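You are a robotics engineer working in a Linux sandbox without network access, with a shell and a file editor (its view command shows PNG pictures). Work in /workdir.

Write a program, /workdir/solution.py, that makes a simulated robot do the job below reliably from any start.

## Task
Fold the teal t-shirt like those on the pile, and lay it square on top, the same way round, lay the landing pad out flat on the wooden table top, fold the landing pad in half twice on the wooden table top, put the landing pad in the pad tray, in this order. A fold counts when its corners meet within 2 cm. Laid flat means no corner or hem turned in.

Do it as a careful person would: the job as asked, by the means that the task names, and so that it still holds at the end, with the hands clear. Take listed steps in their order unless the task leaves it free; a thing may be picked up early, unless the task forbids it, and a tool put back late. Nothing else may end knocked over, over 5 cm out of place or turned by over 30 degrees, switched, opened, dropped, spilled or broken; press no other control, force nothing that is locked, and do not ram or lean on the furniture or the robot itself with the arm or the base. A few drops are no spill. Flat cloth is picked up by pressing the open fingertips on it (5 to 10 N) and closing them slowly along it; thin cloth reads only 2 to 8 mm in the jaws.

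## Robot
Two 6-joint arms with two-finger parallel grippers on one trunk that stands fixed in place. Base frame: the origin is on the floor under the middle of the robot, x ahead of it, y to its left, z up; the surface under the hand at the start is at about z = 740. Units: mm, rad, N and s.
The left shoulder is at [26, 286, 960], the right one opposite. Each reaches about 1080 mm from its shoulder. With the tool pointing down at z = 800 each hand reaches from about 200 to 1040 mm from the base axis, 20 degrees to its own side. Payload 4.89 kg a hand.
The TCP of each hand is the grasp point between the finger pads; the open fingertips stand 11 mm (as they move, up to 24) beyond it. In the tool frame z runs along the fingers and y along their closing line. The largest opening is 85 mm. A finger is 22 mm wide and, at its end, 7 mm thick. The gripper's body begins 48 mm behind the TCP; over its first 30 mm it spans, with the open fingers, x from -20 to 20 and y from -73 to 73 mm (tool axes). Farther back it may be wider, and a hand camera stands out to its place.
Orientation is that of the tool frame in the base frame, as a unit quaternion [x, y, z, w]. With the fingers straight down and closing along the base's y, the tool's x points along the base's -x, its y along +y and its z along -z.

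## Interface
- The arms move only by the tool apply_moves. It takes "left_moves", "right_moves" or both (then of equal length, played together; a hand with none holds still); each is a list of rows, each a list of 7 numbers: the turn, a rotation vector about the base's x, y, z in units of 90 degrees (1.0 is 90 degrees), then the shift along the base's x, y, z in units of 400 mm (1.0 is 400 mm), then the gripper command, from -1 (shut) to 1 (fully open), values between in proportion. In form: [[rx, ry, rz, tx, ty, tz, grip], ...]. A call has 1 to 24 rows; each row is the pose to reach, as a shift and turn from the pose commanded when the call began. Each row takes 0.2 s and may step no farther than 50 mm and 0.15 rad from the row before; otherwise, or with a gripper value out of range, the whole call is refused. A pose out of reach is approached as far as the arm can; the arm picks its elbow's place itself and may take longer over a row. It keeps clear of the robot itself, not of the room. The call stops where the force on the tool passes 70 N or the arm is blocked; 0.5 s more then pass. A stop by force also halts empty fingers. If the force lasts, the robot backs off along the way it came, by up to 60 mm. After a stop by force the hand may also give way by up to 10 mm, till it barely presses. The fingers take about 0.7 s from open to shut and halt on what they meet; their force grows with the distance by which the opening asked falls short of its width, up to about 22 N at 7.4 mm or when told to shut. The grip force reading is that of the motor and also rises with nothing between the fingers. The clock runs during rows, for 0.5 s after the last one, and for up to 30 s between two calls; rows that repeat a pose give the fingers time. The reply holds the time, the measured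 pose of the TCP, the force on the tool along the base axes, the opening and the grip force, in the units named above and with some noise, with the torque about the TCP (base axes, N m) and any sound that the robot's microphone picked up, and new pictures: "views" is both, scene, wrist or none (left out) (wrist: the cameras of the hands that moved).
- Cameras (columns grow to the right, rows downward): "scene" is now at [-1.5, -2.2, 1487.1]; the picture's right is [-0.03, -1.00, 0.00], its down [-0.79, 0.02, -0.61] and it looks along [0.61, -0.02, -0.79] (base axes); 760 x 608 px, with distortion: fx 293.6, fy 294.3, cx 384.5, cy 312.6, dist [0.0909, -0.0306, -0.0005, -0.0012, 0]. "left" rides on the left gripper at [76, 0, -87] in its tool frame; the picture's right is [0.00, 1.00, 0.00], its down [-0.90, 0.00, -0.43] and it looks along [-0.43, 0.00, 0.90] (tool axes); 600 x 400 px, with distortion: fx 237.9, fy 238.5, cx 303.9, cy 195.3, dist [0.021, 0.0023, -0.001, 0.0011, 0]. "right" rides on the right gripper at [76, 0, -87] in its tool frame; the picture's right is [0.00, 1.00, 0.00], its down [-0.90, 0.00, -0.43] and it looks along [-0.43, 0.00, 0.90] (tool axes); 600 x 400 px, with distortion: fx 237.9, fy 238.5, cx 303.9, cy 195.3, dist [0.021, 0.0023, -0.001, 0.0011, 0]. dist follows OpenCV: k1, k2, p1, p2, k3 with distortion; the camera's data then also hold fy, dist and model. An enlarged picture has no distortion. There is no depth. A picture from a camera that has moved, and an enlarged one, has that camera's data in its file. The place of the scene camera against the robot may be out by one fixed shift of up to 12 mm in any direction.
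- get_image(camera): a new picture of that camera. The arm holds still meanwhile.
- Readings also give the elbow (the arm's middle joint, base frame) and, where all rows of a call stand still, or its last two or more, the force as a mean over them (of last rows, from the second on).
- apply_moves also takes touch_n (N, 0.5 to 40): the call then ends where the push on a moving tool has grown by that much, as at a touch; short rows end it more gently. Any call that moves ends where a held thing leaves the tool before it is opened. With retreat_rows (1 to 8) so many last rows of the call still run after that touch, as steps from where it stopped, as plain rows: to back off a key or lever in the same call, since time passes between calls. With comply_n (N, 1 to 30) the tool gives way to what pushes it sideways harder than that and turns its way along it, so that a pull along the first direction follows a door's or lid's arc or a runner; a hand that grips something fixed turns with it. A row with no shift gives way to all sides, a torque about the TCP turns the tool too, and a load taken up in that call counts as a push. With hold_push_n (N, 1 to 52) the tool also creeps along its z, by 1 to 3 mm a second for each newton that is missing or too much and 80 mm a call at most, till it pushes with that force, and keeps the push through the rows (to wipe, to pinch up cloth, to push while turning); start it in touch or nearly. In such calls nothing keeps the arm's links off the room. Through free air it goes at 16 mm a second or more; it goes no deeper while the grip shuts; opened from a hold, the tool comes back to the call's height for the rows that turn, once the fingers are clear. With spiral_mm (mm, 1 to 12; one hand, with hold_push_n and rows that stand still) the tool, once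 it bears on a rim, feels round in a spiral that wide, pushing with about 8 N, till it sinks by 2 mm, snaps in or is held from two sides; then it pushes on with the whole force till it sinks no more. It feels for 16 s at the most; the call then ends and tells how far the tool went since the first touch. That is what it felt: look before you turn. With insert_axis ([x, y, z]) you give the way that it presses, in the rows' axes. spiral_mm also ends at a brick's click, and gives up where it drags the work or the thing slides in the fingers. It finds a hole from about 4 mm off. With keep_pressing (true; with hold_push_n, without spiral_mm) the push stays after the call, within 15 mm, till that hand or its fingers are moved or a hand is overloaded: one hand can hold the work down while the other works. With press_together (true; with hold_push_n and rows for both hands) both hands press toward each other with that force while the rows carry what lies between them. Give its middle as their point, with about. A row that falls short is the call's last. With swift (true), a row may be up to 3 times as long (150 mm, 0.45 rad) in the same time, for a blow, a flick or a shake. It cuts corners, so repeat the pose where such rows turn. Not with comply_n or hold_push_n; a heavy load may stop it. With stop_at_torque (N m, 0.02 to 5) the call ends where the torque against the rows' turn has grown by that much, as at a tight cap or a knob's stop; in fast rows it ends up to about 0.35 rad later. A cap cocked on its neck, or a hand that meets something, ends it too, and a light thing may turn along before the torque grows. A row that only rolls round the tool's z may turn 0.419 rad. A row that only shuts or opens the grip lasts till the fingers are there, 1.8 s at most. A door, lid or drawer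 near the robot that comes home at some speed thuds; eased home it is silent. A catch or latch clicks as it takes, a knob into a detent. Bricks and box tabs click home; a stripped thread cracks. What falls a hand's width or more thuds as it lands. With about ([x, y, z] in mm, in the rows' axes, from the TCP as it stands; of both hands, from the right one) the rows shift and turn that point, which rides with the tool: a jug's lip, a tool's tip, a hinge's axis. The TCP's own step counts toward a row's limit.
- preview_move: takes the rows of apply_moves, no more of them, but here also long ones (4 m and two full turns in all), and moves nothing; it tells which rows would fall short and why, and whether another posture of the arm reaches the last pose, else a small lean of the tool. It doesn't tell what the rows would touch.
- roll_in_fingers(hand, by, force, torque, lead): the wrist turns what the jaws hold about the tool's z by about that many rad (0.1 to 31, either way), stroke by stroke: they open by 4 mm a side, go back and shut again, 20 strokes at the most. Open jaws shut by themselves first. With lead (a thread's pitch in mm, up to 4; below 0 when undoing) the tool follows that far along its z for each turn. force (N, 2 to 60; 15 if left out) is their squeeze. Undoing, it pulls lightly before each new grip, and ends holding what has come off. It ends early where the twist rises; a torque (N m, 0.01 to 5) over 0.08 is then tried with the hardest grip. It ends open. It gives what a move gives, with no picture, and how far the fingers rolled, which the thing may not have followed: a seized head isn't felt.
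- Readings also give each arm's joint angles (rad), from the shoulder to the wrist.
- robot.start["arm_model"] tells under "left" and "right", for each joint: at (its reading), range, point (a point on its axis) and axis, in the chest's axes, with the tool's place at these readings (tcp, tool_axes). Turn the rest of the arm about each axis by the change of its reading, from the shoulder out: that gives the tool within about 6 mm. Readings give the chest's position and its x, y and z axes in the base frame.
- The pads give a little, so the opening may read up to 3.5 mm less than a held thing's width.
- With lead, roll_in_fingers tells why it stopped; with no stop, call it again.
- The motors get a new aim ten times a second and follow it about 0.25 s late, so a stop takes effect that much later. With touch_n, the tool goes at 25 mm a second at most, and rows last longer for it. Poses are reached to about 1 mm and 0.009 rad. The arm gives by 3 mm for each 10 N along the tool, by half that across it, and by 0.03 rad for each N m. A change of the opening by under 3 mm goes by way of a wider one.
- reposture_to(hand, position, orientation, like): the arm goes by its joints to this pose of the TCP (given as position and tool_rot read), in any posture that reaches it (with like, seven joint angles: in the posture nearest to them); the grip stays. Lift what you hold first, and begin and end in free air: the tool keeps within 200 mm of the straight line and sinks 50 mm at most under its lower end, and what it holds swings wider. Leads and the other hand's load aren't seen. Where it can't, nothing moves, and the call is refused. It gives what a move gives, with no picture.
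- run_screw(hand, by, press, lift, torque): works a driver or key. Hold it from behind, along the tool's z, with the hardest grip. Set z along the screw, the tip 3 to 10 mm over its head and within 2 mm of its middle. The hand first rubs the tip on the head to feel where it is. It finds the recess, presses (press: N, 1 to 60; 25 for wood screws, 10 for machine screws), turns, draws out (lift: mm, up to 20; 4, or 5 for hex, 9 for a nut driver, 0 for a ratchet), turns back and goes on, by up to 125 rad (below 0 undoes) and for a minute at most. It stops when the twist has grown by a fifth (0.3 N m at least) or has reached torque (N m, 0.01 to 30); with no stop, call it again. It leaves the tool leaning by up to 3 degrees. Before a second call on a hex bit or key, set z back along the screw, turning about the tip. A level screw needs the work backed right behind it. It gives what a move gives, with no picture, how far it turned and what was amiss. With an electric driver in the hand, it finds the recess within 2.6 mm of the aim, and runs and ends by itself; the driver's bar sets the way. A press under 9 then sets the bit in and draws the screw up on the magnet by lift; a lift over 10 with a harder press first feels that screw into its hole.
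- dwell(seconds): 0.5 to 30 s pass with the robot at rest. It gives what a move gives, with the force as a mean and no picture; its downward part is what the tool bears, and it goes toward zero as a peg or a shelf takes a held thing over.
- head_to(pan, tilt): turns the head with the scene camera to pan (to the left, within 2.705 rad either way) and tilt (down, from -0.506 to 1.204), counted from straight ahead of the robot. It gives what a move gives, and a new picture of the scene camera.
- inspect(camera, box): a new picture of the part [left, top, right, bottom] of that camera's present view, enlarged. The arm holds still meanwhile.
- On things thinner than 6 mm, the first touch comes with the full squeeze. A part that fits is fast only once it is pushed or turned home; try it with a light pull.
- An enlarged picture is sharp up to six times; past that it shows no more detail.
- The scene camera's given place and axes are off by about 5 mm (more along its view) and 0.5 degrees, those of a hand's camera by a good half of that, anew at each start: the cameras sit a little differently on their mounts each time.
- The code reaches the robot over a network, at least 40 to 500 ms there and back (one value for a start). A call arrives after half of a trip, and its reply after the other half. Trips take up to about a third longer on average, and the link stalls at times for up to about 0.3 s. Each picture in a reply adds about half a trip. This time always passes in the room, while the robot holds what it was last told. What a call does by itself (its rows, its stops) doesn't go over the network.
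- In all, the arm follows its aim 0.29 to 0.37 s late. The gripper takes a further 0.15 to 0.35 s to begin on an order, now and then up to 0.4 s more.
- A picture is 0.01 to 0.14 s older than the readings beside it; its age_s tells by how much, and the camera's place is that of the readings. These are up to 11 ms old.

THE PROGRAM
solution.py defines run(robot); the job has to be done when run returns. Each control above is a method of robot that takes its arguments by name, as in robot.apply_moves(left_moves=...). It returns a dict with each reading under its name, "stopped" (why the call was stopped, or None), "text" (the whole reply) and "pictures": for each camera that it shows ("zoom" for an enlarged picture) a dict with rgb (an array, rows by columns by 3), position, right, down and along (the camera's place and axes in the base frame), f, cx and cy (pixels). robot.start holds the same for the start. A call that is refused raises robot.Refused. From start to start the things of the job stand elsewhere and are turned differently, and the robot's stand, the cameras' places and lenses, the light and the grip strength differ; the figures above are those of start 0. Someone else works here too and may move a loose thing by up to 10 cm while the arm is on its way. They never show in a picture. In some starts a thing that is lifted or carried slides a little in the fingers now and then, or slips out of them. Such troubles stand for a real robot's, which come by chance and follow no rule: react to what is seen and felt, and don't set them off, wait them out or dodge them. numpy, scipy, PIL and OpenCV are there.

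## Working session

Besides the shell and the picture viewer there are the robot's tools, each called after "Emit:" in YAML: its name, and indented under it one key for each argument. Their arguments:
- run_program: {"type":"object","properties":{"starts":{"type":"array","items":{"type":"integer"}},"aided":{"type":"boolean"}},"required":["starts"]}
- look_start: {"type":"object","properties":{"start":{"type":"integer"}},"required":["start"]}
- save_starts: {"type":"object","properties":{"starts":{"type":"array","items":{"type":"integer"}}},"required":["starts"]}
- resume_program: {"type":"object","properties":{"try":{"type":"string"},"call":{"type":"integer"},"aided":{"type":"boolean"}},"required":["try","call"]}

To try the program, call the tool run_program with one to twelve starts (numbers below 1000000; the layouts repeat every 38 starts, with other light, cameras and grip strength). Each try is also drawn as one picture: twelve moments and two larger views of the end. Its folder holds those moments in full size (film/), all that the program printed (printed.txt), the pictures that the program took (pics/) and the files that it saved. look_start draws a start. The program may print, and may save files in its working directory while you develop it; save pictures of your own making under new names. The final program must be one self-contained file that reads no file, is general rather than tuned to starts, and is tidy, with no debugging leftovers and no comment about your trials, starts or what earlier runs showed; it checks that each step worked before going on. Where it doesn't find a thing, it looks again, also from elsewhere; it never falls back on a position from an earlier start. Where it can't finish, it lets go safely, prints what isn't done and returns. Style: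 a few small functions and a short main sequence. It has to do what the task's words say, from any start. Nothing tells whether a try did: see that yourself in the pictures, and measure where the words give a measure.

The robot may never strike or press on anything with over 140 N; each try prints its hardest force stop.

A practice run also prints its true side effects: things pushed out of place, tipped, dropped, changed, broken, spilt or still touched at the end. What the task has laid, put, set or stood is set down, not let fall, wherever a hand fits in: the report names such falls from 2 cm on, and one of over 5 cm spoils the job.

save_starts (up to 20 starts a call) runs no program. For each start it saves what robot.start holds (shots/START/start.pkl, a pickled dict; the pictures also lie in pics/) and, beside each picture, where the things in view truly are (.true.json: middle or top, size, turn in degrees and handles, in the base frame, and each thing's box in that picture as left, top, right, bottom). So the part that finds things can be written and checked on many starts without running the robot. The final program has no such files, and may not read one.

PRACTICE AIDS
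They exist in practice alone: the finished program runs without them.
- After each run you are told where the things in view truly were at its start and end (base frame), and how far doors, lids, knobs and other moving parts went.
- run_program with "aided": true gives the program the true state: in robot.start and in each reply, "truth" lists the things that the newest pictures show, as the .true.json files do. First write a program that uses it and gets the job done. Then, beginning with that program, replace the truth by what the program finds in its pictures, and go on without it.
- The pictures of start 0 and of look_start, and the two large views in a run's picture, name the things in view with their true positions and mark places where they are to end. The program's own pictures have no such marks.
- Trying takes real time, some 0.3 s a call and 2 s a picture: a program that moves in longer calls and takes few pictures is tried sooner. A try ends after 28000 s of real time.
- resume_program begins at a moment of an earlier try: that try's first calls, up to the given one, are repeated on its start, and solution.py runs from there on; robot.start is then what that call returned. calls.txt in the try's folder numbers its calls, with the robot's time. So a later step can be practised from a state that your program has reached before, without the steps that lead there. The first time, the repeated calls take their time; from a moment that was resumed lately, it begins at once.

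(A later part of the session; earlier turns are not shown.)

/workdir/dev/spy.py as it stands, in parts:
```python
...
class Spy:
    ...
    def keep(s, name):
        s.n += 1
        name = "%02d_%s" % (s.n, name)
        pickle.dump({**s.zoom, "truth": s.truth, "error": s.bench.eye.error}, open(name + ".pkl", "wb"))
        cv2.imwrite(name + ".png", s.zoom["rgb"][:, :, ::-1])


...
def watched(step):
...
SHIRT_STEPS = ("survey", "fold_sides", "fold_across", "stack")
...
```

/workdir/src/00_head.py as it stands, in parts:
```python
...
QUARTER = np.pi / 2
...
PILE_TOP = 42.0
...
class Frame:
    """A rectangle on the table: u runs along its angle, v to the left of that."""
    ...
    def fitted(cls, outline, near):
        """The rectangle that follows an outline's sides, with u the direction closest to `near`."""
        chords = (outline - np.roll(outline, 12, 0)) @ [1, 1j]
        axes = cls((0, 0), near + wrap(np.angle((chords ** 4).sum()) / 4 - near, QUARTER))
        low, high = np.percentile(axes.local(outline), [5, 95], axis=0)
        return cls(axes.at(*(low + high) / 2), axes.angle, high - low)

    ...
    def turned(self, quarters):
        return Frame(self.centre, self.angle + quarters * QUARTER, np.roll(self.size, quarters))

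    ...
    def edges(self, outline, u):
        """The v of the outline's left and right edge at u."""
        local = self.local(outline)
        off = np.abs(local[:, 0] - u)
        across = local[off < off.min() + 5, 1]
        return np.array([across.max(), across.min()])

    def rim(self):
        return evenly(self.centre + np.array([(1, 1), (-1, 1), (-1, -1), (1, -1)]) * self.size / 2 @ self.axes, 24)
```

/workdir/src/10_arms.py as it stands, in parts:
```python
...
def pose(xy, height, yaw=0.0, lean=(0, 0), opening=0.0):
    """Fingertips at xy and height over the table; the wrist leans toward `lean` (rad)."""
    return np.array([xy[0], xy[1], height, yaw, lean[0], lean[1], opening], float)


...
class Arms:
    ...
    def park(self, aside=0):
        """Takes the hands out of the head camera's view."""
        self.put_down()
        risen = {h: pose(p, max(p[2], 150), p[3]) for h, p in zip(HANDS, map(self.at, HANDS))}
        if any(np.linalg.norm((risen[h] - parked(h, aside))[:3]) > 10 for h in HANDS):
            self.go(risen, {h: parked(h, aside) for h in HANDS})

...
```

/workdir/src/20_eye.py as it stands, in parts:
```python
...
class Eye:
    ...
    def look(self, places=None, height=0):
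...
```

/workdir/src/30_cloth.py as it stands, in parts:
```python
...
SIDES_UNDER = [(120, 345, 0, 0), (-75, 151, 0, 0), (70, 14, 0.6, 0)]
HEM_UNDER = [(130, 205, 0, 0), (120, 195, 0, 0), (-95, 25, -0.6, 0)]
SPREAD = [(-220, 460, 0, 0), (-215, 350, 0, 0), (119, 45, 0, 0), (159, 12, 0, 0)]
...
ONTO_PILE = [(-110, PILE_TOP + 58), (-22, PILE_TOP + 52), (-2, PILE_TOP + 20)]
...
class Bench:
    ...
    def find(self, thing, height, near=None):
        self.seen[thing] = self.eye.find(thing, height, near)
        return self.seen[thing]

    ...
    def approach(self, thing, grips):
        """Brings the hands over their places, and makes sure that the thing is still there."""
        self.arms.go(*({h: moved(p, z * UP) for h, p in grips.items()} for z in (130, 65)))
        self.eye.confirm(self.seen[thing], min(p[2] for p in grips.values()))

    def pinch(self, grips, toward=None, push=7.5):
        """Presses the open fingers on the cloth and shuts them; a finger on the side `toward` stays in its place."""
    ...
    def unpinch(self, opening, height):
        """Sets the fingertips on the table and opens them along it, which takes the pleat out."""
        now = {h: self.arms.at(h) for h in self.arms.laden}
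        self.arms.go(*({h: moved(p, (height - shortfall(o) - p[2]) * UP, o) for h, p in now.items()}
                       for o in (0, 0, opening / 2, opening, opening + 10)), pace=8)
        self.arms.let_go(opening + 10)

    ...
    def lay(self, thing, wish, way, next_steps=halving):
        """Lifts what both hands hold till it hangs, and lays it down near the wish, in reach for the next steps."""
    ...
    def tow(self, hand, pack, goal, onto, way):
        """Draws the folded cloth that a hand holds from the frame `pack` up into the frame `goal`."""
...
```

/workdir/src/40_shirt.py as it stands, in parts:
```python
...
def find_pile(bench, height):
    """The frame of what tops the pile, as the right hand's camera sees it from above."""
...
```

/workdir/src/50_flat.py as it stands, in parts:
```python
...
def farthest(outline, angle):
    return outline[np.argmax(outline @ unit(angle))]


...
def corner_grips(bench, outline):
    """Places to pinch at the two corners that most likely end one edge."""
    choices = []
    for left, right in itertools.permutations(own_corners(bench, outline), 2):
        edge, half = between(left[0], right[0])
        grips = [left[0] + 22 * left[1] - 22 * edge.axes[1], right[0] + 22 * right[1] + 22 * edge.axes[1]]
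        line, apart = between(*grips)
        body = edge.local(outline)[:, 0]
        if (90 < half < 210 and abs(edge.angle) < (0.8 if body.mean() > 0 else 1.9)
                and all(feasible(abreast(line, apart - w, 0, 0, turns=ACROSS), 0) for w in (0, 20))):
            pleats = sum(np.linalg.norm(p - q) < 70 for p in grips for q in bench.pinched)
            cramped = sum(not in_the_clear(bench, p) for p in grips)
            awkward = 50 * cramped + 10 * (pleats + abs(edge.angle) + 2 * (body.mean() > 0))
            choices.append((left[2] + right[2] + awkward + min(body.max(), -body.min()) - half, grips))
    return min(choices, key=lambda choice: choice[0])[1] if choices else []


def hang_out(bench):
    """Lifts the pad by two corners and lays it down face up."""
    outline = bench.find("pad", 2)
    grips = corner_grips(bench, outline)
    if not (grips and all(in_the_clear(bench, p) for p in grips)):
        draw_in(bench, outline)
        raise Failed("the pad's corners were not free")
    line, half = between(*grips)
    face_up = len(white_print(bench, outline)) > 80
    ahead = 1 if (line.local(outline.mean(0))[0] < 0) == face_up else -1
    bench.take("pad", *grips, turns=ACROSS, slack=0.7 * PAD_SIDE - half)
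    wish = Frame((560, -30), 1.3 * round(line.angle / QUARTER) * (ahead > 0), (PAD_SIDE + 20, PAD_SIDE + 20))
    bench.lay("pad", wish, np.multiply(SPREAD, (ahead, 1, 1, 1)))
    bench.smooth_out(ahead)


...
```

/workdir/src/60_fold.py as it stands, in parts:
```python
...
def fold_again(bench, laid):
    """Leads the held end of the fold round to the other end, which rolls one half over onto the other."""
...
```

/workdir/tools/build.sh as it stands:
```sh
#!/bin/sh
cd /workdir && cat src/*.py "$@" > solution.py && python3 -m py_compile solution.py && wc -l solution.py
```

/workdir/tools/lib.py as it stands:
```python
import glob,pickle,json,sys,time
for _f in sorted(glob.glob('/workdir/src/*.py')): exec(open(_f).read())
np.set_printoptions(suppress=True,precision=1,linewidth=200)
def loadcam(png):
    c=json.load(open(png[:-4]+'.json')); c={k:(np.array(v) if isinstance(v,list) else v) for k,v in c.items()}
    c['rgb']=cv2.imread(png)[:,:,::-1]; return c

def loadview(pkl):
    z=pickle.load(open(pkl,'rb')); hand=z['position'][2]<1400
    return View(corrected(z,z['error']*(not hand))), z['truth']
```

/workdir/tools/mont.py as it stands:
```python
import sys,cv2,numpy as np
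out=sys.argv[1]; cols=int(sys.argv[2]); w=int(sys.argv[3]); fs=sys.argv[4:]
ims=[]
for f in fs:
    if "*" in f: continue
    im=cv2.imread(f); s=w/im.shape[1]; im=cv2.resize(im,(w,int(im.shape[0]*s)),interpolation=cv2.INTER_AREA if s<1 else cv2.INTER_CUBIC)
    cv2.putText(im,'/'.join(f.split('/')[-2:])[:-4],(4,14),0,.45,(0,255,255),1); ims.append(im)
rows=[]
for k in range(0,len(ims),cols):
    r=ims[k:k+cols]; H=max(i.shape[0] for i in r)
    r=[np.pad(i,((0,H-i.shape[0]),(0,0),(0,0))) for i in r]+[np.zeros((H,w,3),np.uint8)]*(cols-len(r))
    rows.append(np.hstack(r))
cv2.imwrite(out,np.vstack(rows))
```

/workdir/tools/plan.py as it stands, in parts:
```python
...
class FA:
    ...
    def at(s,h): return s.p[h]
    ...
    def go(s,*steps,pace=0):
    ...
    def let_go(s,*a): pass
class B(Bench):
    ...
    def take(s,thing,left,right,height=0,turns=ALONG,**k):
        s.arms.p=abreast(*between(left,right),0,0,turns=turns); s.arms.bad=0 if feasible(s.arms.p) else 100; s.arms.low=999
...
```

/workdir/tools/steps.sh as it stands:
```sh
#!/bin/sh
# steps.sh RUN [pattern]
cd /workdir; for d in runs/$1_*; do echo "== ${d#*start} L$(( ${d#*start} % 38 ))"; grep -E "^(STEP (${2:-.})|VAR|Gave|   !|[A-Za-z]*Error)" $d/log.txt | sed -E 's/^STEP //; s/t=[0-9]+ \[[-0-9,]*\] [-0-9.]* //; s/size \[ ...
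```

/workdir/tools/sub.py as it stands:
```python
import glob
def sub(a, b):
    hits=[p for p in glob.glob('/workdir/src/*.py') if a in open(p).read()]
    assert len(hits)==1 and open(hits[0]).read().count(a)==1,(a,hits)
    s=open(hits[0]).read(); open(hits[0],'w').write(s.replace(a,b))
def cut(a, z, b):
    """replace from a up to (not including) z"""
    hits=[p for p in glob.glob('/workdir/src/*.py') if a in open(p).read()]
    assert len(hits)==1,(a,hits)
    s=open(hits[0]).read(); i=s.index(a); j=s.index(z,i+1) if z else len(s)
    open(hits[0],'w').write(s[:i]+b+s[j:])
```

View /workdir/my/m.png

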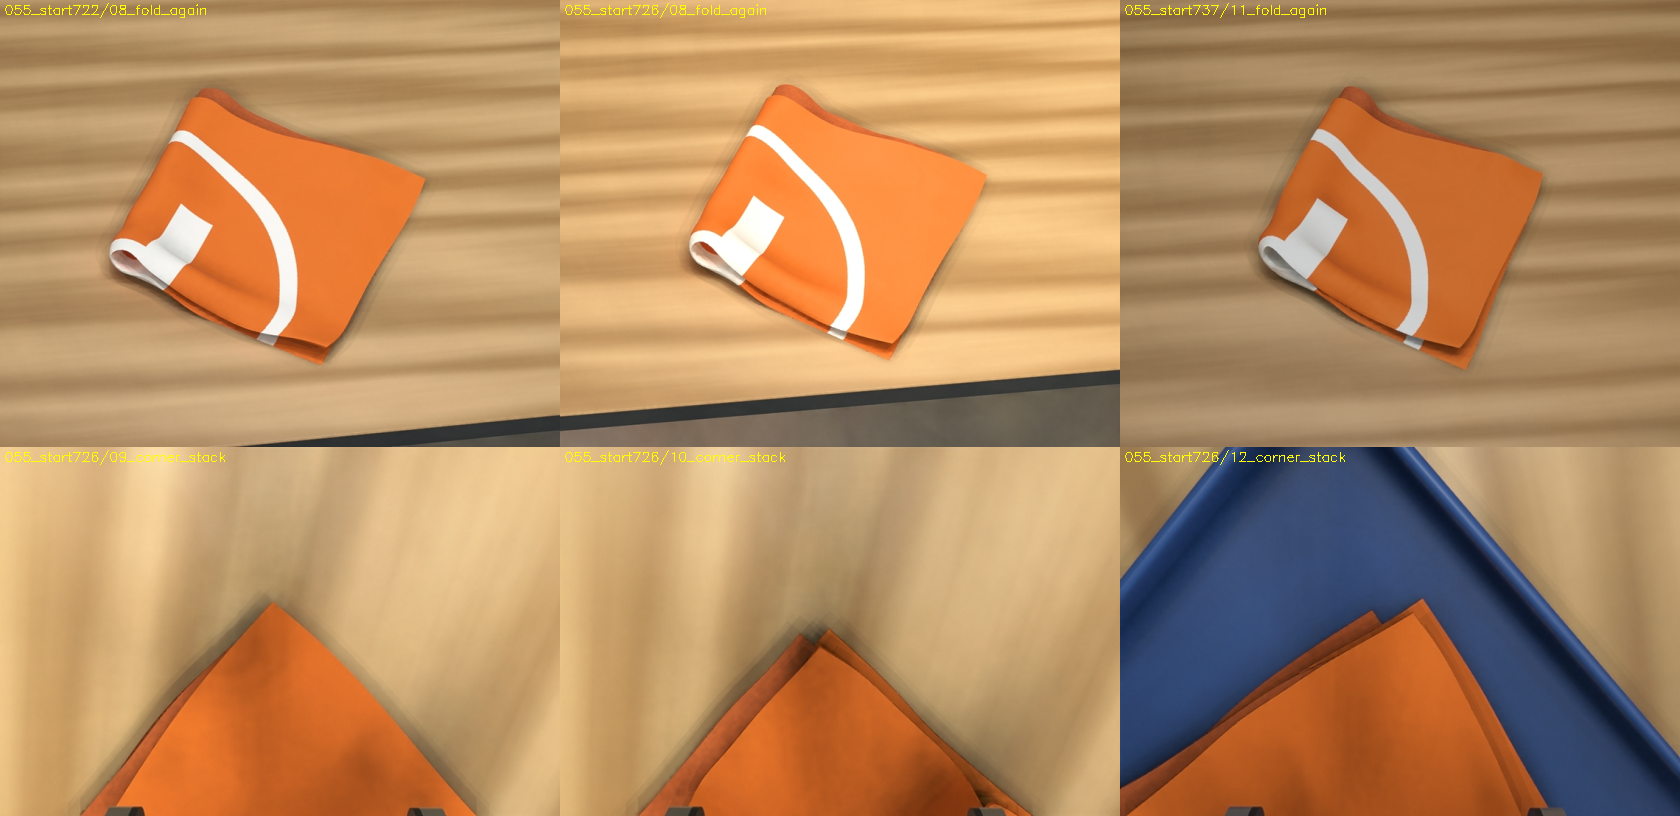

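```bash
cd /workdir; python3 - <<'E'
import sys; sys.path.insert(0,'tools')
from sub import *
sub("abs(edge.angle) < (0.8 if body.mean() > 0 else 1.9)","abs(edge.angle) < 0.85")
sub("1.3 * round(line.angle / QUARTER) * (ahead > 0), (PAD","0, (PAD")
sub("HEM_UNDER = [(130, 205, 0, 0), (120, 195, 0, 0),","HEM_UNDER = [(170, 245, 0, 0), (120, 195, 0, 0),")
E
python3 tools/plan.py | sed 's/\[ */[/g; s/  */ /g' | cut -d'|' -f2,3 | sort | uniq -c
cat > dev/x.py <<'E'

BUDGET = 520
STARTS = [722, 723, 724, 725, 726, 727, 728, 729, 730, 759, 732, 734]
VAR = STARTS.index(K)
HEM_UNDER = [[(170, 245, 0, 0), (120, 195, 0, 0), (-95, 25, -0.6, 0)], [(150, 228, 0, 0), (120, 200, 0, 0), (-95, 25, -0.6, 0)], [(150, 250, 0, 0), (100, 205, 0, 0), (-95, 22, -0.35, 0)]][VAR % 3]
_attempt = attempt
def attempt(tries, step, bench, *known):
    if step.__name__ == "survey": print("VAR hem", VAR % 3, "grip/pluck", VAR % 4)
    return _attempt(1 if step.__name__ in SHIRT_STEPS + ("fold_pad",) else tries, step, bench, *known)

def fold_across(bench, strip, pile):
    outline = bench.find("t-shirt", 10, strip.centre)
    strip = Frame.fitted(outline, strip.angle)
    left, right = strip.edges(outline, 0)
    bench.take("t-shirt", strip.at(0, left - 20), strip.at(0, right + 20), 8, slack=0)
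    laid = bench.lay("t-shirt", Frame(pile.at(0, 340), pile.angle, pile.size), HEM_UNDER)
    bench.arms.let_go(26)
    return Frame.fitted(bench.find("t-shirt", 16, laid.centre), laid.angle)
fold_across = watched(fold_across)

def stack(bench, pack):
    outline = bench.find("t-shirt", 16, pack.centre)
    pack = Frame.fitted(outline, pack.angle)
    pile = find_pile(bench, PILE_TOP - 8)
    lean = (0, 0.17, 0.3, 0.17)[VAR % 4]
    grip = {"right": pose(pack.at(0, pack.edges(outline, 0)[1] + 9), 12 - 15 * lean, pack.angle, -lean * pack.axes[1], 64)}
    bench.approach("t-shirt", grip)
    bench.pinch(grip, pack.centre if VAR % 4 < 3 else pile.centre)
    bench.eye.look(pack.rim(), 10); bench.arms.robot.keep("grip")
    if VAR % 4 == 3: pack = Frame(pack.at(0, -58), pack.angle, pack.size)
    bench.tow("right", pack.turned(-1), pile.turned(-1), "pile", ONTO_PILE)
    del bench.seen["t-shirt"]
    bench.arms.park()
    bench.eye.look(pile.rim(), 50); bench.arms.robot.keep("piled")
    top = find_pile(bench, PILE_TOP + 16)
stack = watched(stack)

def nudge(bench, pack, by):
    tip = Frame(farthest(bench.find("pad", 3), pack.angle + 2.5 * QUARTER), pack.angle)
    du, dv, turn = [(80, 28, -QUARTER), (80, 42, 0), (60, 60, QUARTER / 2), (55, 35, 0.5)][VAR % 4]
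    yaw = pack.angle + turn
    bench.arms.go({"left": pose(tip.at(du, dv), 100, yaw, opening=44)})
    bench.pinch({"left": pose(tip.at(du, dv), 8, yaw, opening=44)}, push=5)
    bench.arms.go(*({"left": pose(tip.at(du + d, dv), 18, yaw)} for d in (0, by)), pace=8)
    bench.unpinch(44, 7)
    return Frame.fitted(bench.find("pad", 10), pack.angle)
nudge = watched(nudge)

def fold_pad(bench, first):
    attempt(3, lay_flat, bench)
    pack, covered = fold_again(bench, attempt(1, fold_once, bench))
    try: attempt(2, nudge, bench, pack, 13)
    except Failed: pass
    return pack
def even_corners(*a): return 0
E
tools/build.sh dev/spy.py dev/x.py
```

```text
      2  [-10 -5] 0.00 s218/189 | [150 400] 
      2  [-10 25] 0.00 s208/179 | [150 430] 
      3  [-100 -35] 0.00 s214/184 | [60 370] 
      2  [-100 -5] 0.00 s212/184 | [60 400] 
      2  [-100 -65] 0.00 s237/211 | [60 340] 
      2  [-130 -35] 0.00 s211/181 | [30 370] 
      1  [-130 -65] 0.00 s210/181 | [30 340] 
      4  [-130 -65] 0.00 s223/194 | [30 340] 
      1  [-130 -65] 0.15 s233/215 | [30 340] 
      6  [-40 -5] 0.00 s216/186 | [120 400] 
      1  [-40 -65] 0.15 s213/191 | [120 340] 
      1  [-40 -65] 0.15 s222/204 | [120 340] 
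      2  [-70 -35] 0.00 s215/189 | [90 370] 
      2  [-70 -5] 0.00 s209/179 | [90 400] 
      2  [-70 -65] 0.00 s215/188 | [90 340] 
      2  [-70 -65] 0.00 s221/192 | [90 340] 
      2  [20 -5] 0.00 s212/183 | [180 400] 
      1  [50 -125] 0.15 s214/198 | [210 280] 
1053 solution.py
```

Emit:
run_program:
  starts: [722,723,724,725,726,727,728,729,730,759,732,734]
  aided: true

```text
start 722: the program ran to its end; ended at 287 s after 158 calls; force stops 0; side effects: none; picture: runs/056_start722/film.png
truly, at the start (base frame, mm): teal t-shirt middle [606.0, -300.0, 742.0], its own corners (two of the hem, then the upper outer ends) [[375.0, -133.0, 742.0], [375.0, -466.0, 742.0], [721.0, -552.0, 743.0], [721.0, -47.0, 743.0]], the middle of its top edge [809.0, -300.0, 742.0], 100% lying open; landing pad middle [520.0, 118.0, 741.0], its own corners [[302.0, 285.0, 731.0], [355.0, -93.0, 741.0], [729.0, -44.0, 744.0], [675.0, 334.0, 741.0]], 100% lying open; wooden table top top [705.0, -300.0, 740.0], turned -90.0 degrees; pad tray top [910.0, 336.0, 744.0], turned -171.0 degrees
truly, at the end (base frame, mm): teal t-shirt middle [544.0, -689.0, 794.0], its own corners (two of the hem, then the upper outer ends) [[645.0, -631.0, 780.0], [622.0, -736.0, 792.0], [592.0, -671.0, 786.0], [582.0, -760.0, 798.0]], the middle of its top edge [655.0, -707.0, 783.0], 28% lying open; landing pad middle [912.0, 331.0, 748.0], its own corners [[834.0, 220.0, 749.0], [841.0, 232.0, 745.0], [825.0, 236.0, 746.0], [844.0, 237.0, 748.0]], 28% lying open; wooden table top top [705.0, -300.0, 740.0], turned -90.0 degrees; pad tray top [910.0, 336.0, 744.0], turned -171.0 degrees; folded teal t-shirt middle [545.0, -705.0, 771.0], turned -89.0 degrees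; folded teal t-shirt middle [555.0, -700.0, 750.0], turned -91.0 degrees

start 723: the program ran to its end; ended at 309 s after 173 calls; force stops 1, the hardest at 70 N; side effects: none; picture: runs/056_start723/film.png
truly, at the start (base frame, mm): teal t-shirt middle [456.0, -250.0, 742.0], its own corners (two of the hem, then the upper outer ends) [[225.0, -83.0, 742.0], [225.0, -416.0, 742.0], [571.0, -502.0, 743.0], [571.0, 2.0, 743.0]], the middle of its top edge [659.0, -250.0, 742.0], 100% lying open; landing pad middle [353.0, 119.0, 755.0], its own corners [[246.0, 233.0, 754.0], [243.0, 23.0, 741.0], [459.0, 27.0, 741.0], [457.0, 218.0, 741.0]], 35% lying open; wooden table top top [555.0, -250.0, 740.0], turned -90.0 degrees; pad tray top [665.0, 365.0, 744.0], turned -89.0 degrees; pad tray middle [665.0, 365.0, 757.0], turned -89.0 degrees
truly, at the end (base frame, mm): teal t-shirt middle [388.0, -644.0, 795.0], its own corners (two of the hem, then the upper outer ends) [[490.0, -615.0, 785.0], [469.0, -682.0, 794.0], [438.0, -648.0, 787.0], [432.0, -701.0, 802.0]], the middle of its top edge [497.0, -639.0, 783.0], 26% lying open; landing pad middle [550.0, -9.0, 742.0], its own corners [[361.0, 117.0, 741.0], [365.0, -194.0, 742.0], [738.0, -185.0, 741.0], [708.0, 178.0, 741.0]], 94% lying open; wooden table top top [555.0, -250.0, 740.0], turned -90.0 degrees; pad tray top [665.0, 365.0, 744.0], turned -89.0 degrees; folded teal t-shirt middle [395.0, -655.0, 771.0], turned -89.0 degrees; folded teal t-shirt middle [405.0, -651.0, 750.0], turned -91.0 degrees; pad tray middle [665.0, 365.0, 757.0], turned -89.0 degrees

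start 724: the program ran to its end; ended at 297 s after 159 calls; force stops 0; side effects: none; picture: runs/056_start724/film.png
truly, at the start (base frame, mm): teal t-shirt middle [506.0, -150.0, 742.0], its own corners (two of the hem, then the upper outer ends) [[275.0, 17.0, 742.0], [275.0, -317.0, 742.0], [621.0, -402.0, 743.0], [621.0, 102.0, 743.0]], the middle of its top edge [709.0, -150.0, 742.0], 100% lying open; landing pad middle [399.0, 246.0, 740.0], its own corners [[210.0, 445.0, 731.0], [207.0, 63.0, 728.0], [581.0, 54.0, 747.0], [586.0, 435.0, 741.0]], 100% lying open; wooden table top top [605.0, -150.0, 740.0], turned -90.0 degrees; pad tray top [803.0, 288.0, 744.0], turned -163.0 degrees; pad tray middle [803.0, 288.0, 757.0], turned -163.0 degrees
truly, at the end (base frame, mm): teal t-shirt middle [443.0, -557.0, 795.0], its own corners (two of the hem, then the upper outer ends) [[532.0, -499.0, 783.0], [532.0, -584.0, 788.0], [499.0, -519.0, 791.0], [492.0, -614.0, 805.0]], the middle of its top edge [552.0, -545.0, 783.0], 27% lying open; landing pad middle [826.0, 276.0, 748.0], its own corners [[773.0, 153.0, 750.0], [782.0, 170.0, 745.0], [764.0, 167.0, 745.0], [765.0, 163.0, 747.0]], 27% lying open; wooden table top top [605.0, -150.0, 740.0], turned -90.0 degrees; pad tray top [803.0, 288.0, 744.0], turned -163.0 degrees; folded teal t-shirt middle [445.0, -555.0, 771.0], turned -89.0 degrees; folded teal t-shirt middle [455.0, -551.0, 750.0], turned -91.0 degrees

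start 725: the program ran to its end; ended at 292 s after 156 calls; force stops 0; side effects: none; picture: runs/056_start725/film.png
truly, at the start (base frame, mm): teal t-shirt middle [606.0, -150.0, 742.0], its own corners (two of the hem, then the upper outer ends) [[375.0, 17.0, 742.0], [375.0, -316.0, 742.0], [721.0, -402.0, 743.0], [721.0, 102.0, 743.0]], the middle of its top edge [809.0, -150.0, 742.0], 100% lying open; landing pad middle [483.0, 261.0, 739.0], its own corners [[313.0, 435.0, 686.0], [313.0, 56.0, 731.0], [686.0, 92.0, 748.0], [644.0, 471.0, 741.0]], 100% lying open; wooden table top top [705.0, -150.0, 740.0], turned -90.0 degrees; pad tray top [868.0, 253.0, 744.0], turned 1.0 degrees; folded teal t-shirt middle [545.0, -555.0, 771.0], turned -89.0 degrees; folded teal t-shirt middle [555.0, -551.0, 750.0], turned -91.0 degrees; pad tray middle [868.0, 253.0, 757.0], turned 1.0 degrees
truly, at the end (base frame, mm): teal t-shirt middle [539.0, -505.0, 785.0], its own corners (two of the hem, then the upper outer ends) [[555.0, -331.0, 745.0], [622.0, -392.0, 761.0], [593.0, -504.0, 783.0], [578.0, -604.0, 795.0]], the middle of its top edge [651.0, -540.0, 783.0], 36% lying open; landing pad middle [867.0, 258.0, 749.0], its own corners [[965.0, 167.0, 746.0], [946.0, 170.0, 745.0], [939.0, 154.0, 745.0], [940.0, 158.0, 748.0]], 28% lying open; wooden table top top [705.0, -150.0, 740.0], turned -90.0 degrees; pad tray top [868.0, 253.0, 744.0], turned 1.0 degrees; folded teal t-shirt middle [545.0, -555.0, 771.0], turned -89.0 degrees; folded teal t-shirt middle [555.0, -551.0, 750.0], turned -91.0 degrees

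start 726: the program ran to its end; ended at 287 s after 159 calls; force stops 0; side effects: none; picture: runs/056_start726/film.png
truly, at the start (base frame, mm): teal t-shirt middle [606.0, -300.0, 742.0], its own corners (two of the hem, then the upper outer ends) [[375.0, -133.0, 742.0], [375.0, -466.0, 742.0], [721.0, -552.0, 743.0], [721.0, -47.0, 742.0]], the middle of its top edge [809.0, -300.0, 742.0], 100% lying open; landing pad middle [531.0, 105.0, 741.0], its own corners [[324.0, 289.0, 741.0], [350.0, -92.0, 741.0], [727.0, -72.0, 746.0], [702.0, 308.0, 741.0]], 100% lying open; wooden table top top [705.0, -300.0, 740.0], turned -90.0 degrees; pad tray top [895.0, 173.0, 744.0], turned -64.0 degrees; pad tray middle [895.0, 173.0, 757.0], turned -64.0 degrees; folded teal t-shirt middle [545.0, -704.0, 771.0], turned -89.0 degrees
truly, at the end (base frame, mm): teal t-shirt middle [543.0, -656.0, 785.0], its own corners (two of the hem, then the upper outer ends) [[556.0, -475.0, 755.0], [616.0, -528.0, 748.0], [589.0, -649.0, 790.0], [579.0, -753.0, 790.0]], the middle of its top edge [649.0, -693.0, 783.0], 35% lying open; landing pad middle [902.0, 171.0, 749.0], its own corners [[842.0, 58.0, 751.0], [846.0, 62.0, 745.0], [831.0, 64.0, 746.0], [837.0, 71.0, 748.0]], 27% lying open; wooden table top top [705.0, -300.0, 740.0], turned -90.0 degrees; pad tray top [895.0, 173.0, 744.0], turned -64.0 degrees; folded teal t-shirt middle [545.0, -704.0, 771.0], turned -89.0 degrees; folded teal t-shirt middle [555.0, -700.0, 750.0], turned -91.0 degrees

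start 727: the program ran to its end; ended at 349 s after 202 calls; force stops 0; side effects: none; picture: runs/056_start727/film.png
truly, at the start (base frame, mm): teal t-shirt middle [556.0, -250.0, 742.0], its own corners (two of the hem, then the upper outer ends) [[325.0, -83.0, 742.0], [325.0, -416.0, 742.0], [671.0, -502.0, 743.0], [671.0, 2.0, 743.0]], the middle of its top edge [759.0, -250.0, 742.0], 100% lying open; landing pad middle [453.0, 119.0, 755.0], its own corners [[346.0, 233.0, 754.0], [343.0, 23.0, 741.0], [559.0, 27.0, 741.0], [557.0, 218.0, 741.0]], 35% lying open; wooden table top top [655.0, -250.0, 740.0], turned -90.0 degrees; pad tray top [736.0, 277.0, 744.0], turned 84.0 degrees; pad tray middle [736.0, 277.0, 757.0], turned 84.0 degrees
truly, at the end (base frame, mm): teal t-shirt middle [492.0, -648.0, 795.0], its own corners (two of the hem, then the upper outer ends) [[611.0, -574.0, 782.0], [569.0, -697.0, 787.0], [541.0, -634.0, 787.0], [528.0, -719.0, 811.0]], the middle of its top edge [601.0, -671.0, 783.0], 28% lying open; landing pad middle [738.0, 277.0, 749.0], its own corners [[822.0, 184.0, 747.0], [803.0, 182.0, 745.0], [797.0, 165.0, 745.0], [800.0, 168.0, 749.0]], 27% lying open; wooden table top top [655.0, -250.0, 740.0], turned -90.0 degrees; pad tray top [736.0, 277.0, 744.0], turned 85.0 degrees; folded teal t-shirt middle [495.0, -655.0, 771.0], turned -89.0 degrees; folded teal t-shirt middle [505.0, -651.0, 750.0], turned -91.0 degrees

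start 728: the program ran to its end; ended at 400 s after 194 calls; force stops 1, the hardest at 70 N; side effects: none; picture: runs/056_start728/film.png
truly, at the start (base frame, mm): teal t-shirt middle [556.0, -100.0, 742.0], its own corners (two of the hem, then the upper outer ends) [[325.0, 67.0, 742.0], [325.0, -267.0, 742.0], [671.0, -352.0, 743.0], [671.0, 152.0, 743.0]], the middle of its top edge [759.0, -100.0, 742.0], 100% lying open; landing pad middle [477.0, 309.0, 741.0], its own corners [[291.0, 514.0, 741.0], [277.0, 132.0, 741.0], [653.0, 111.0, 745.0], [668.0, 492.0, 747.0]], 100% lying open; wooden table top top [655.0, -100.0, 740.0], turned -90.0 degrees; pad tray top [810.0, 490.0, 744.0], turned 25.0 degrees; pad tray middle [810.0, 490.0, 757.0], turned 25.0 degrees
truly, at the end (base frame, mm): teal t-shirt middle [488.0, -495.0, 797.0], its own corners (two of the hem, then the upper outer ends) [[571.0, -443.0, 783.0], [540.0, -522.0, 783.0], [539.0, -490.0, 793.0], [556.0, -542.0, 807.0]], the middle of its top edge [599.0, -502.0, 783.0], 26% lying open; landing pad middle [812.0, 488.0, 749.0], its own corners [[817.0, 364.0, 745.0], [750.0, 381.0, 745.0], [736.0, 376.0, 745.0], [741.0, 379.0, 747.0]], 31% lying open; wooden table top top [655.0, -100.0, 740.0], turned -90.0 degrees; pad tray top [810.0, 490.0, 744.0], turned 25.0 degrees; folded teal t-shirt middle [495.0, -505.0, 771.0], turned -89.0 degrees; folded teal t-shirt middle [505.0, -501.0, 750.0], turned -91.0 degrees; pad tray middle [810.0, 490.0, 757.0], turned 25.0 degrees

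start 729: the program ran to its end; ended at 304 s after 173 calls; force stops 0; side effects: none; picture: runs/056_start729/film.png
truly, at the start (base frame, mm): teal t-shirt middle [556.0, -200.0, 742.0], its own corners (two of the hem, then the upper outer ends) [[325.0, -33.0, 742.0], [325.0, -366.0, 742.0], [671.0, -452.0, 743.0], [671.0, 52.0, 743.0]], the middle of its top edge [759.0, -200.0, 742.0], 100% lying open; landing pad middle [432.0, 218.0, 739.0], its own corners [[259.0, 431.0, 727.0], [267.0, 52.0, 686.0], [598.0, 13.0, 749.0], [631.0, 393.0, 741.0]], 99% lying open; wooden table top top [655.0, -200.0, 740.0], turned -90.0 degrees; pad tray top [787.0, 396.0, 744.0], turned 6.0 degrees; pad tray middle [787.0, 396.0, 757.0], turned 6.0 degrees; folded teal t-shirt middle [495.0, -605.0, 771.0], turned -89.0 degrees; folded teal t-shirt middle [505.0, -601.0, 750.0], turned -91.0 degrees
truly, at the end (base frame, mm): teal t-shirt middle [499.0, -589.0, 795.0], its own corners (two of the hem, then the upper outer ends) [[592.0, -551.0, 790.0], [575.0, -622.0, 791.0], [551.0, -591.0, 786.0], [536.0, -640.0, 795.0]], the middle of its top edge [610.0, -583.0, 781.0], 26% lying open; landing pad middle [794.0, 396.0, 748.0], its own corners [[904.0, 327.0, 748.0], [881.0, 322.0, 745.0], [881.0, 303.0, 745.0], [884.0, 306.0, 749.0]], 30% lying open; wooden table top top [655.0, -200.0, 740.0], turned -90.0 degrees; pad tray top [787.0, 396.0, 744.0], turned 6.0 degrees; folded teal t-shirt middle [495.0, -605.0, 771.0], turned -89.0 degrees; folded teal t-shirt middle [505.0, -601.0, 750.0], turned -91.0 degrees; pad tray middle [787.0, 396.0, 757.0], turned 6.0 degrees

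start 730: the program ran to its end; ended at 311 s after 174 calls; force stops 0; side effects: none; picture: runs/056_start730/film.png
truly, at the start (base frame, mm): teal t-shirt middle [506.0, -250.0, 742.0], its own corners (two of the hem, then the upper outer ends) [[275.0, -83.0, 742.0], [275.0, -416.0, 742.0], [621.0, -502.0, 743.0], [621.0, 3.0, 743.0]], the middle of its top edge [709.0, -250.0, 742.0], 100% lying open; landing pad middle [379.0, 159.0, 738.0], its own corners [[212.0, 336.0, 685.0], [209.0, -43.0, 726.0], [580.0, -12.0, 748.0], [543.0, 367.0, 741.0]], 98% lying open; wooden table top top [605.0, -250.0, 740.0], turned -90.0 degrees; pad tray top [732.0, 375.0, 744.0], turned -18.0 degrees; pad tray middle [732.0, 375.0, 757.0], turned -18.0 degrees; folded teal t-shirt middle [445.0, -655.0, 771.0], turned -89.0 degrees; folded teal t-shirt middle [455.0, -650.0, 750.0], turned -91.0 degrees
truly, at the end (base frame, mm): teal t-shirt middle [439.0, -641.0, 796.0], its own corners (two of the hem, then the upper outer ends) [[541.0, -585.0, 783.0], [513.0, -670.0, 791.0], [503.0, -627.0, 788.0], [483.0, -709.0, 806.0]], the middle of its top edge [549.0, -651.0, 783.0], 27% lying open; landing pad middle [729.0, 378.0, 749.0], its own corners [[771.0, 254.0, 750.0], [767.0, 264.0, 745.0], [756.0, 252.0, 746.0], [752.0, 259.0, 748.0]], 27% lying open; wooden table top top [605.0, -250.0, 740.0], turned -90.0 degrees; pad tray top [732.0, 375.0, 744.0], turned -18.0 degrees; folded teal t-shirt middle [445.0, -655.0, 771.0], turned -89.0 degrees; folded teal t-shirt middle [455.0, -650.0, 750.0], turned -91.0 degrees; pad tray middle [732.0, 375.0, 757.0], turned -18.0 degrees

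start 759: the program ran to its end; ended at 302 s after 168 calls; force stops 0; side effects: none; picture: runs/056_start759/film.png
truly, at the start (base frame, mm): teal t-shirt middle [656.0, -300.0, 742.0], its own corners (two of the hem, then the upper outer ends) [[425.0, -133.0, 742.0], [425.0, -466.0, 742.0], [771.0, -552.0, 743.0], [771.0, -47.0, 743.0]], the middle of its top edge [859.0, -300.0, 742.0], 100% lying open; landing pad middle [568.0, 107.0, 741.0], its own corners [[369.0, 299.0, 741.0], [380.0, -83.0, 741.0], [758.0, -77.0, 749.0], [747.0, 304.0, 741.0]], 100% lying open; wooden table top top [755.0, -300.0, 740.0], turned -90.0 degrees; pad tray top [934.0, 226.0, 744.0], turned -175.0 degrees; folded teal t-shirt middle [595.0, -704.0, 771.0], turned -89.0 degrees; folded teal t-shirt middle [605.0, -700.0, 750.0], turned -91.0 degrees
truly, at the end (base frame, mm): teal t-shirt middle [592.0, -688.0, 793.0], its own corners (two of the hem, then the upper outer ends) [[648.0, -571.0, 746.0], [632.0, -701.0, 783.0], [656.0, -696.0, 788.0], [675.0, -593.0, 749.0]], the middle of its top edge [699.0, -724.0, 783.0], 32% lying open; landing pad middle [924.0, 222.0, 749.0], its own corners [[833.0, 127.0, 746.0], [839.0, 138.0, 745.0], [822.0, 141.0, 745.0], [832.0, 147.0, 748.0]], 27% lying open; wooden table top top [755.0, -300.0, 740.0], turned -90.0 degrees; pad tray top [934.0, 226.0, 744.0], turned -175.0 degrees; folded teal t-shirt middle [595.0, -709.0, 771.0], turned -87.0 degrees; folded teal t-shirt middle [605.0, -701.0, 750.0], turned -91.0 degrees

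start 732: the program ran to its end; ended at 292 s after 166 calls; force stops 1, the hardest at 70 N; side effects: none; picture: runs/056_start732/film.png
truly, at the start (base frame, mm): teal t-shirt middle [606.0, -100.0, 742.0], its own corners (two of the hem, then the upper outer ends) [[375.0, 67.0, 742.0], [375.0, -266.0, 742.0], [721.0, -352.0, 743.0], [721.0, 152.0, 743.0]], the middle of its top edge [809.0, -100.0, 742.0], 100% lying open; landing pad middle [505.0, 331.0, 741.0], its own corners [[309.0, 525.0, 733.0], [315.0, 143.0, 738.0], [692.0, 144.0, 749.0], [686.0, 526.0, 741.0]], 100% lying open; wooden table top top [705.0, -100.0, 740.0], turned -90.0 degrees; pad tray top [856.0, 327.0, 744.0], turned -1.0 degrees
truly, at the end (base frame, mm): teal t-shirt middle [543.0, -504.0, 796.0], its own corners (two of the hem, then the upper outer ends) [[654.0, -445.0, 791.0], [622.0, -550.0, 788.0], [583.0, -516.0, 786.0], [596.0, -572.0, 808.0]], the middle of its top edge [653.0, -520.0, 783.0], 28% lying open; landing pad middle [846.0, 336.0, 749.0], its own corners [[921.0, 230.0, 751.0], [915.0, 236.0, 745.0], [907.0, 220.0, 745.0], [906.0, 233.0, 748.0]], 27% lying open; wooden table top top [705.0, -100.0, 740.0], turned -90.0 degrees; pad tray top [856.0, 327.0, 744.0], turned -1.0 degrees; folded teal t-shirt middle [545.0, -505.0, 771.0], turned -89.0 degrees; folded teal t-shirt middle [555.0, -501.0, 750.0], turned -91.0 degrees

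start 734: the program ran to its end; ended at 292 s after 168 calls; force stops 0; side effects: none; picture: runs/056_start734/film.png
truly, at the start (base frame, mm): teal t-shirt middle [656.0, -200.0, 742.0], its own corners (two of the hem, then the upper outer ends) [[425.0, -33.0, 742.0], [425.0, -367.0, 742.0], [771.0, -452.0, 743.0], [771.0, 52.0, 743.0]], the middle of its top edge [859.0, -200.0, 742.0], 100% lying open; landing pad middle [559.0, 209.0, 741.0], its own corners [[356.0, 395.0, 732.0], [376.0, 14.0, 741.0], [754.0, 30.0, 752.0], [732.0, 410.0, 741.0]], 100% lying open; wooden table top top [755.0, -200.0, 740.0], turned -90.0 degrees; pad tray top [894.0, 444.0, 744.0], turned -5.0 degrees; pad tray middle [894.0, 444.0, 757.0], turned -5.0 degrees
truly, at the end (base frame, mm): teal t-shirt middle [591.0, -502.0, 776.0], its own corners (two of the hem, then the upper outer ends) [[586.0, -328.0, 742.0], [629.0, -400.0, 750.0], [652.0, -532.0, 783.0], [683.0, -493.0, 743.0]], the middle of its top edge [696.0, -559.0, 784.0], 33% lying open; landing pad middle [900.0, 446.0, 748.0], its own corners [[990.0, 352.0, 752.0], [975.0, 356.0, 745.0], [969.0, 340.0, 745.0], [975.0, 343.0, 746.0]], 28% lying open; wooden table top top [755.0, -200.0, 740.0], turned -90.0 degrees; pad tray top [894.0, 444.0, 744.0], turned -5.0 degrees; folded teal t-shirt middle [595.0, -605.0, 771.0], turned -89.0 degrees; folded teal t-shirt middle [605.0, -601.0, 750.0], turned -91.0 degrees
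```

```bash
cd /workdir; tools/steps.sh 056 'fold_across|stack' | grep -v -E '   !|Gave' | sed -E 's/ open [0-9.]*//; s/corners //' | tr '\n' ' ' | sed 's/== /\n/g; s/fold_across size//g; s/stack size/|/g; s/VAR //g; s#grip/pluck#g#g'; echo; for d in runs/056_*; do grep -A9 "BEGIN stack" $d/log.txt | grep -A2 hold | grep '#' | sed 's/.* r /r /' | tr '\n' ' '; echo; done;  python3 tools/mont.py my/m.png 6 300 runs/056_start72[2-7]/*grip.png runs/056_start72[2-7]/*piled.png runs/056_start{728,729,730,732,734,759}/*grip.png runs/056_start{728,729,730,732,734,759}/*piled.png
```

```text
722 L0 hem 0 g 0  [230,196] [[80,46],[74,-48],[40,9],[35,-63]] neck [105,-1] top 39 | [217,193] [[93,62],[73,-44],[41,20],[34,-69]] neck [105,-14] top 83 pile [-5,-15] 
723 L1 hem 1 g 1  [222,190] [[95,32],[74,-33],[48,-4],[41,-59]] neck [104,13] top 36 | [213,178] [[99,27],[78,-40],[47,-5],[41,-58]] neck [106,3] top 81 pile [4,-12] 
724 L2 hem 2 g 2  [219,190] [[90,38],[91,-29],[57,38],[48,-59]] neck [111,8] top 33 | [211,188] [[86,58],[84,-27],[52,38],[43,-56]] neck [105,11] top 80 pile [-2,4] 
725 L3 hem 0 g 3  [223,191] [[96,43],[85,-42],[50,11],[31,-60]] neck [114,1] top 38 | [218,279] [[-29,171],[50,127],[49,12],[58,-89]] neck [114,-9] top 84 pile [15,-49] 
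726 L4 hem 1 g 0  [224,183] [[82,35],[73,-38],[53,-16],[35,-56]] neck [111,-2] top 36 | [213,288] [[-20,170],[48,127],[41,4],[49,-101]] neck [108,-30] top 82 pile [7,-58] 
727 L5 hem 2 g 1  [224,205] [[103,70],[72,-52],[44,11],[39,-71]] neck [107,-11] top 43 | [209,196] [[106,82],[77,-44],[43,16],[38,-70]] neck [106,-15] top 83 pile [-1,-10] 
728 L6 hem 0 g 2  [225,188] [[87,18],[73,-43],[52,-3],[69,-54]] neck [118,-6] top 34 | [206,179] [[82,53],[47,-25],[48,7],[62,-46]] neck [107,-8] top 93 pile [3,-5] 
729 L7 hem 1 g 3  [219,181] [[92,28],[72,-41],[56,-10],[37,-55]] neck [113,11] top 40 | [212,186] [[91,37],[73,-33],[50,-2],[33,-51]] neck [109,5] top 83 pile [-7,-15] 
730 L8 hem 2 g 0  [221,188] [[94,49],[66,-37],[63,7],[39,-66]] neck [107,-4] top 41 | [204,185] [[93,58],[64,-27],[54,16],[34,-65]] neck [100,-8] top 81 pile [-4,-11] 
732 L10 hem 1 g 2  [216,192] [[99,58],[71,-40],[35,-13],[52,-71]] neck [108,-12] top 37 | [209,192] [[103,63],[79,-44],[38,-13],[55,-68]] neck [108,-12] top 84 pile [-1,-5] 
734 L12 hem 2 g 3  [227,190] [[83,36],[64,-38],[46,1],[45,-67]] neck [110,-11] top 44 | [202,328] [[-14,190],[30,118],[54,-14],[85,26]] neck [99,-40] top 83 pile [-2,-87] 
759 L37 hem 0 g 1  [225,244] [[70,89],[73,-61],[70,-10],[100,54]] neck [114,-35] top 46 | [219,241] [[76,114],[38,-11],[62,-11],[99,88]] neck [100,-46] top 89 pile [0,-13] 
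r [627,-417,773] F[0,0,9] o4.6 g16 r [628,-417,774] F[0,-1,6] o4.6 g17 
r [620,-420,772] F[0,1,11] o6.5 g32 r [620,-420,772] F[0,0,8] o6.5 g31 
r [546,-277,770] F[0,3,9] o10.8 g20 r [545,-276,771] F[2,1,7] o11.0 g21 
r [588,-267,772] F[-1,4,13] o4.8 g45 r [588,-267,772] F[0,4,9] o4.8 g45 
r [614,-441,773] F[-1,0,11] o5.6 g23 r [614,-441,773] F[-2,0,8] o5.6 g22 
r [568,-372,772] F[-1,0,10] o4.6 g41 r [568,-373,773] F[0,0,6] o4.6 g42 
r [529,-129,770] F[-1,1,4] o8.0 g7 r [529,-129,770] F[-1,0,3] o7.6 g6 
r [606,-309,772] F[-2,4,18] o6.0 g25 r [606,-309,772] F[0,3,14] o6.0 g24 
r [557,-367,772] F[0,-1,11] o14.5 g12 r [557,-367,773] F[0,-2,9] o6.1 g23 
r [592,-220,771] F[1,2,9] o7.3 g20 r [593,-221,771] F[0,2,6] o6.9 g19 
r [586,-378,765] F[1,3,10] o2.3 g41 r [585,-379,765] F[1,2,5] o2.3 g41 
r [645,-394,770] F[-1,1,10] o5.8 g12 r [645,-394,770] F[0,1,6] o5.8 g12 
```

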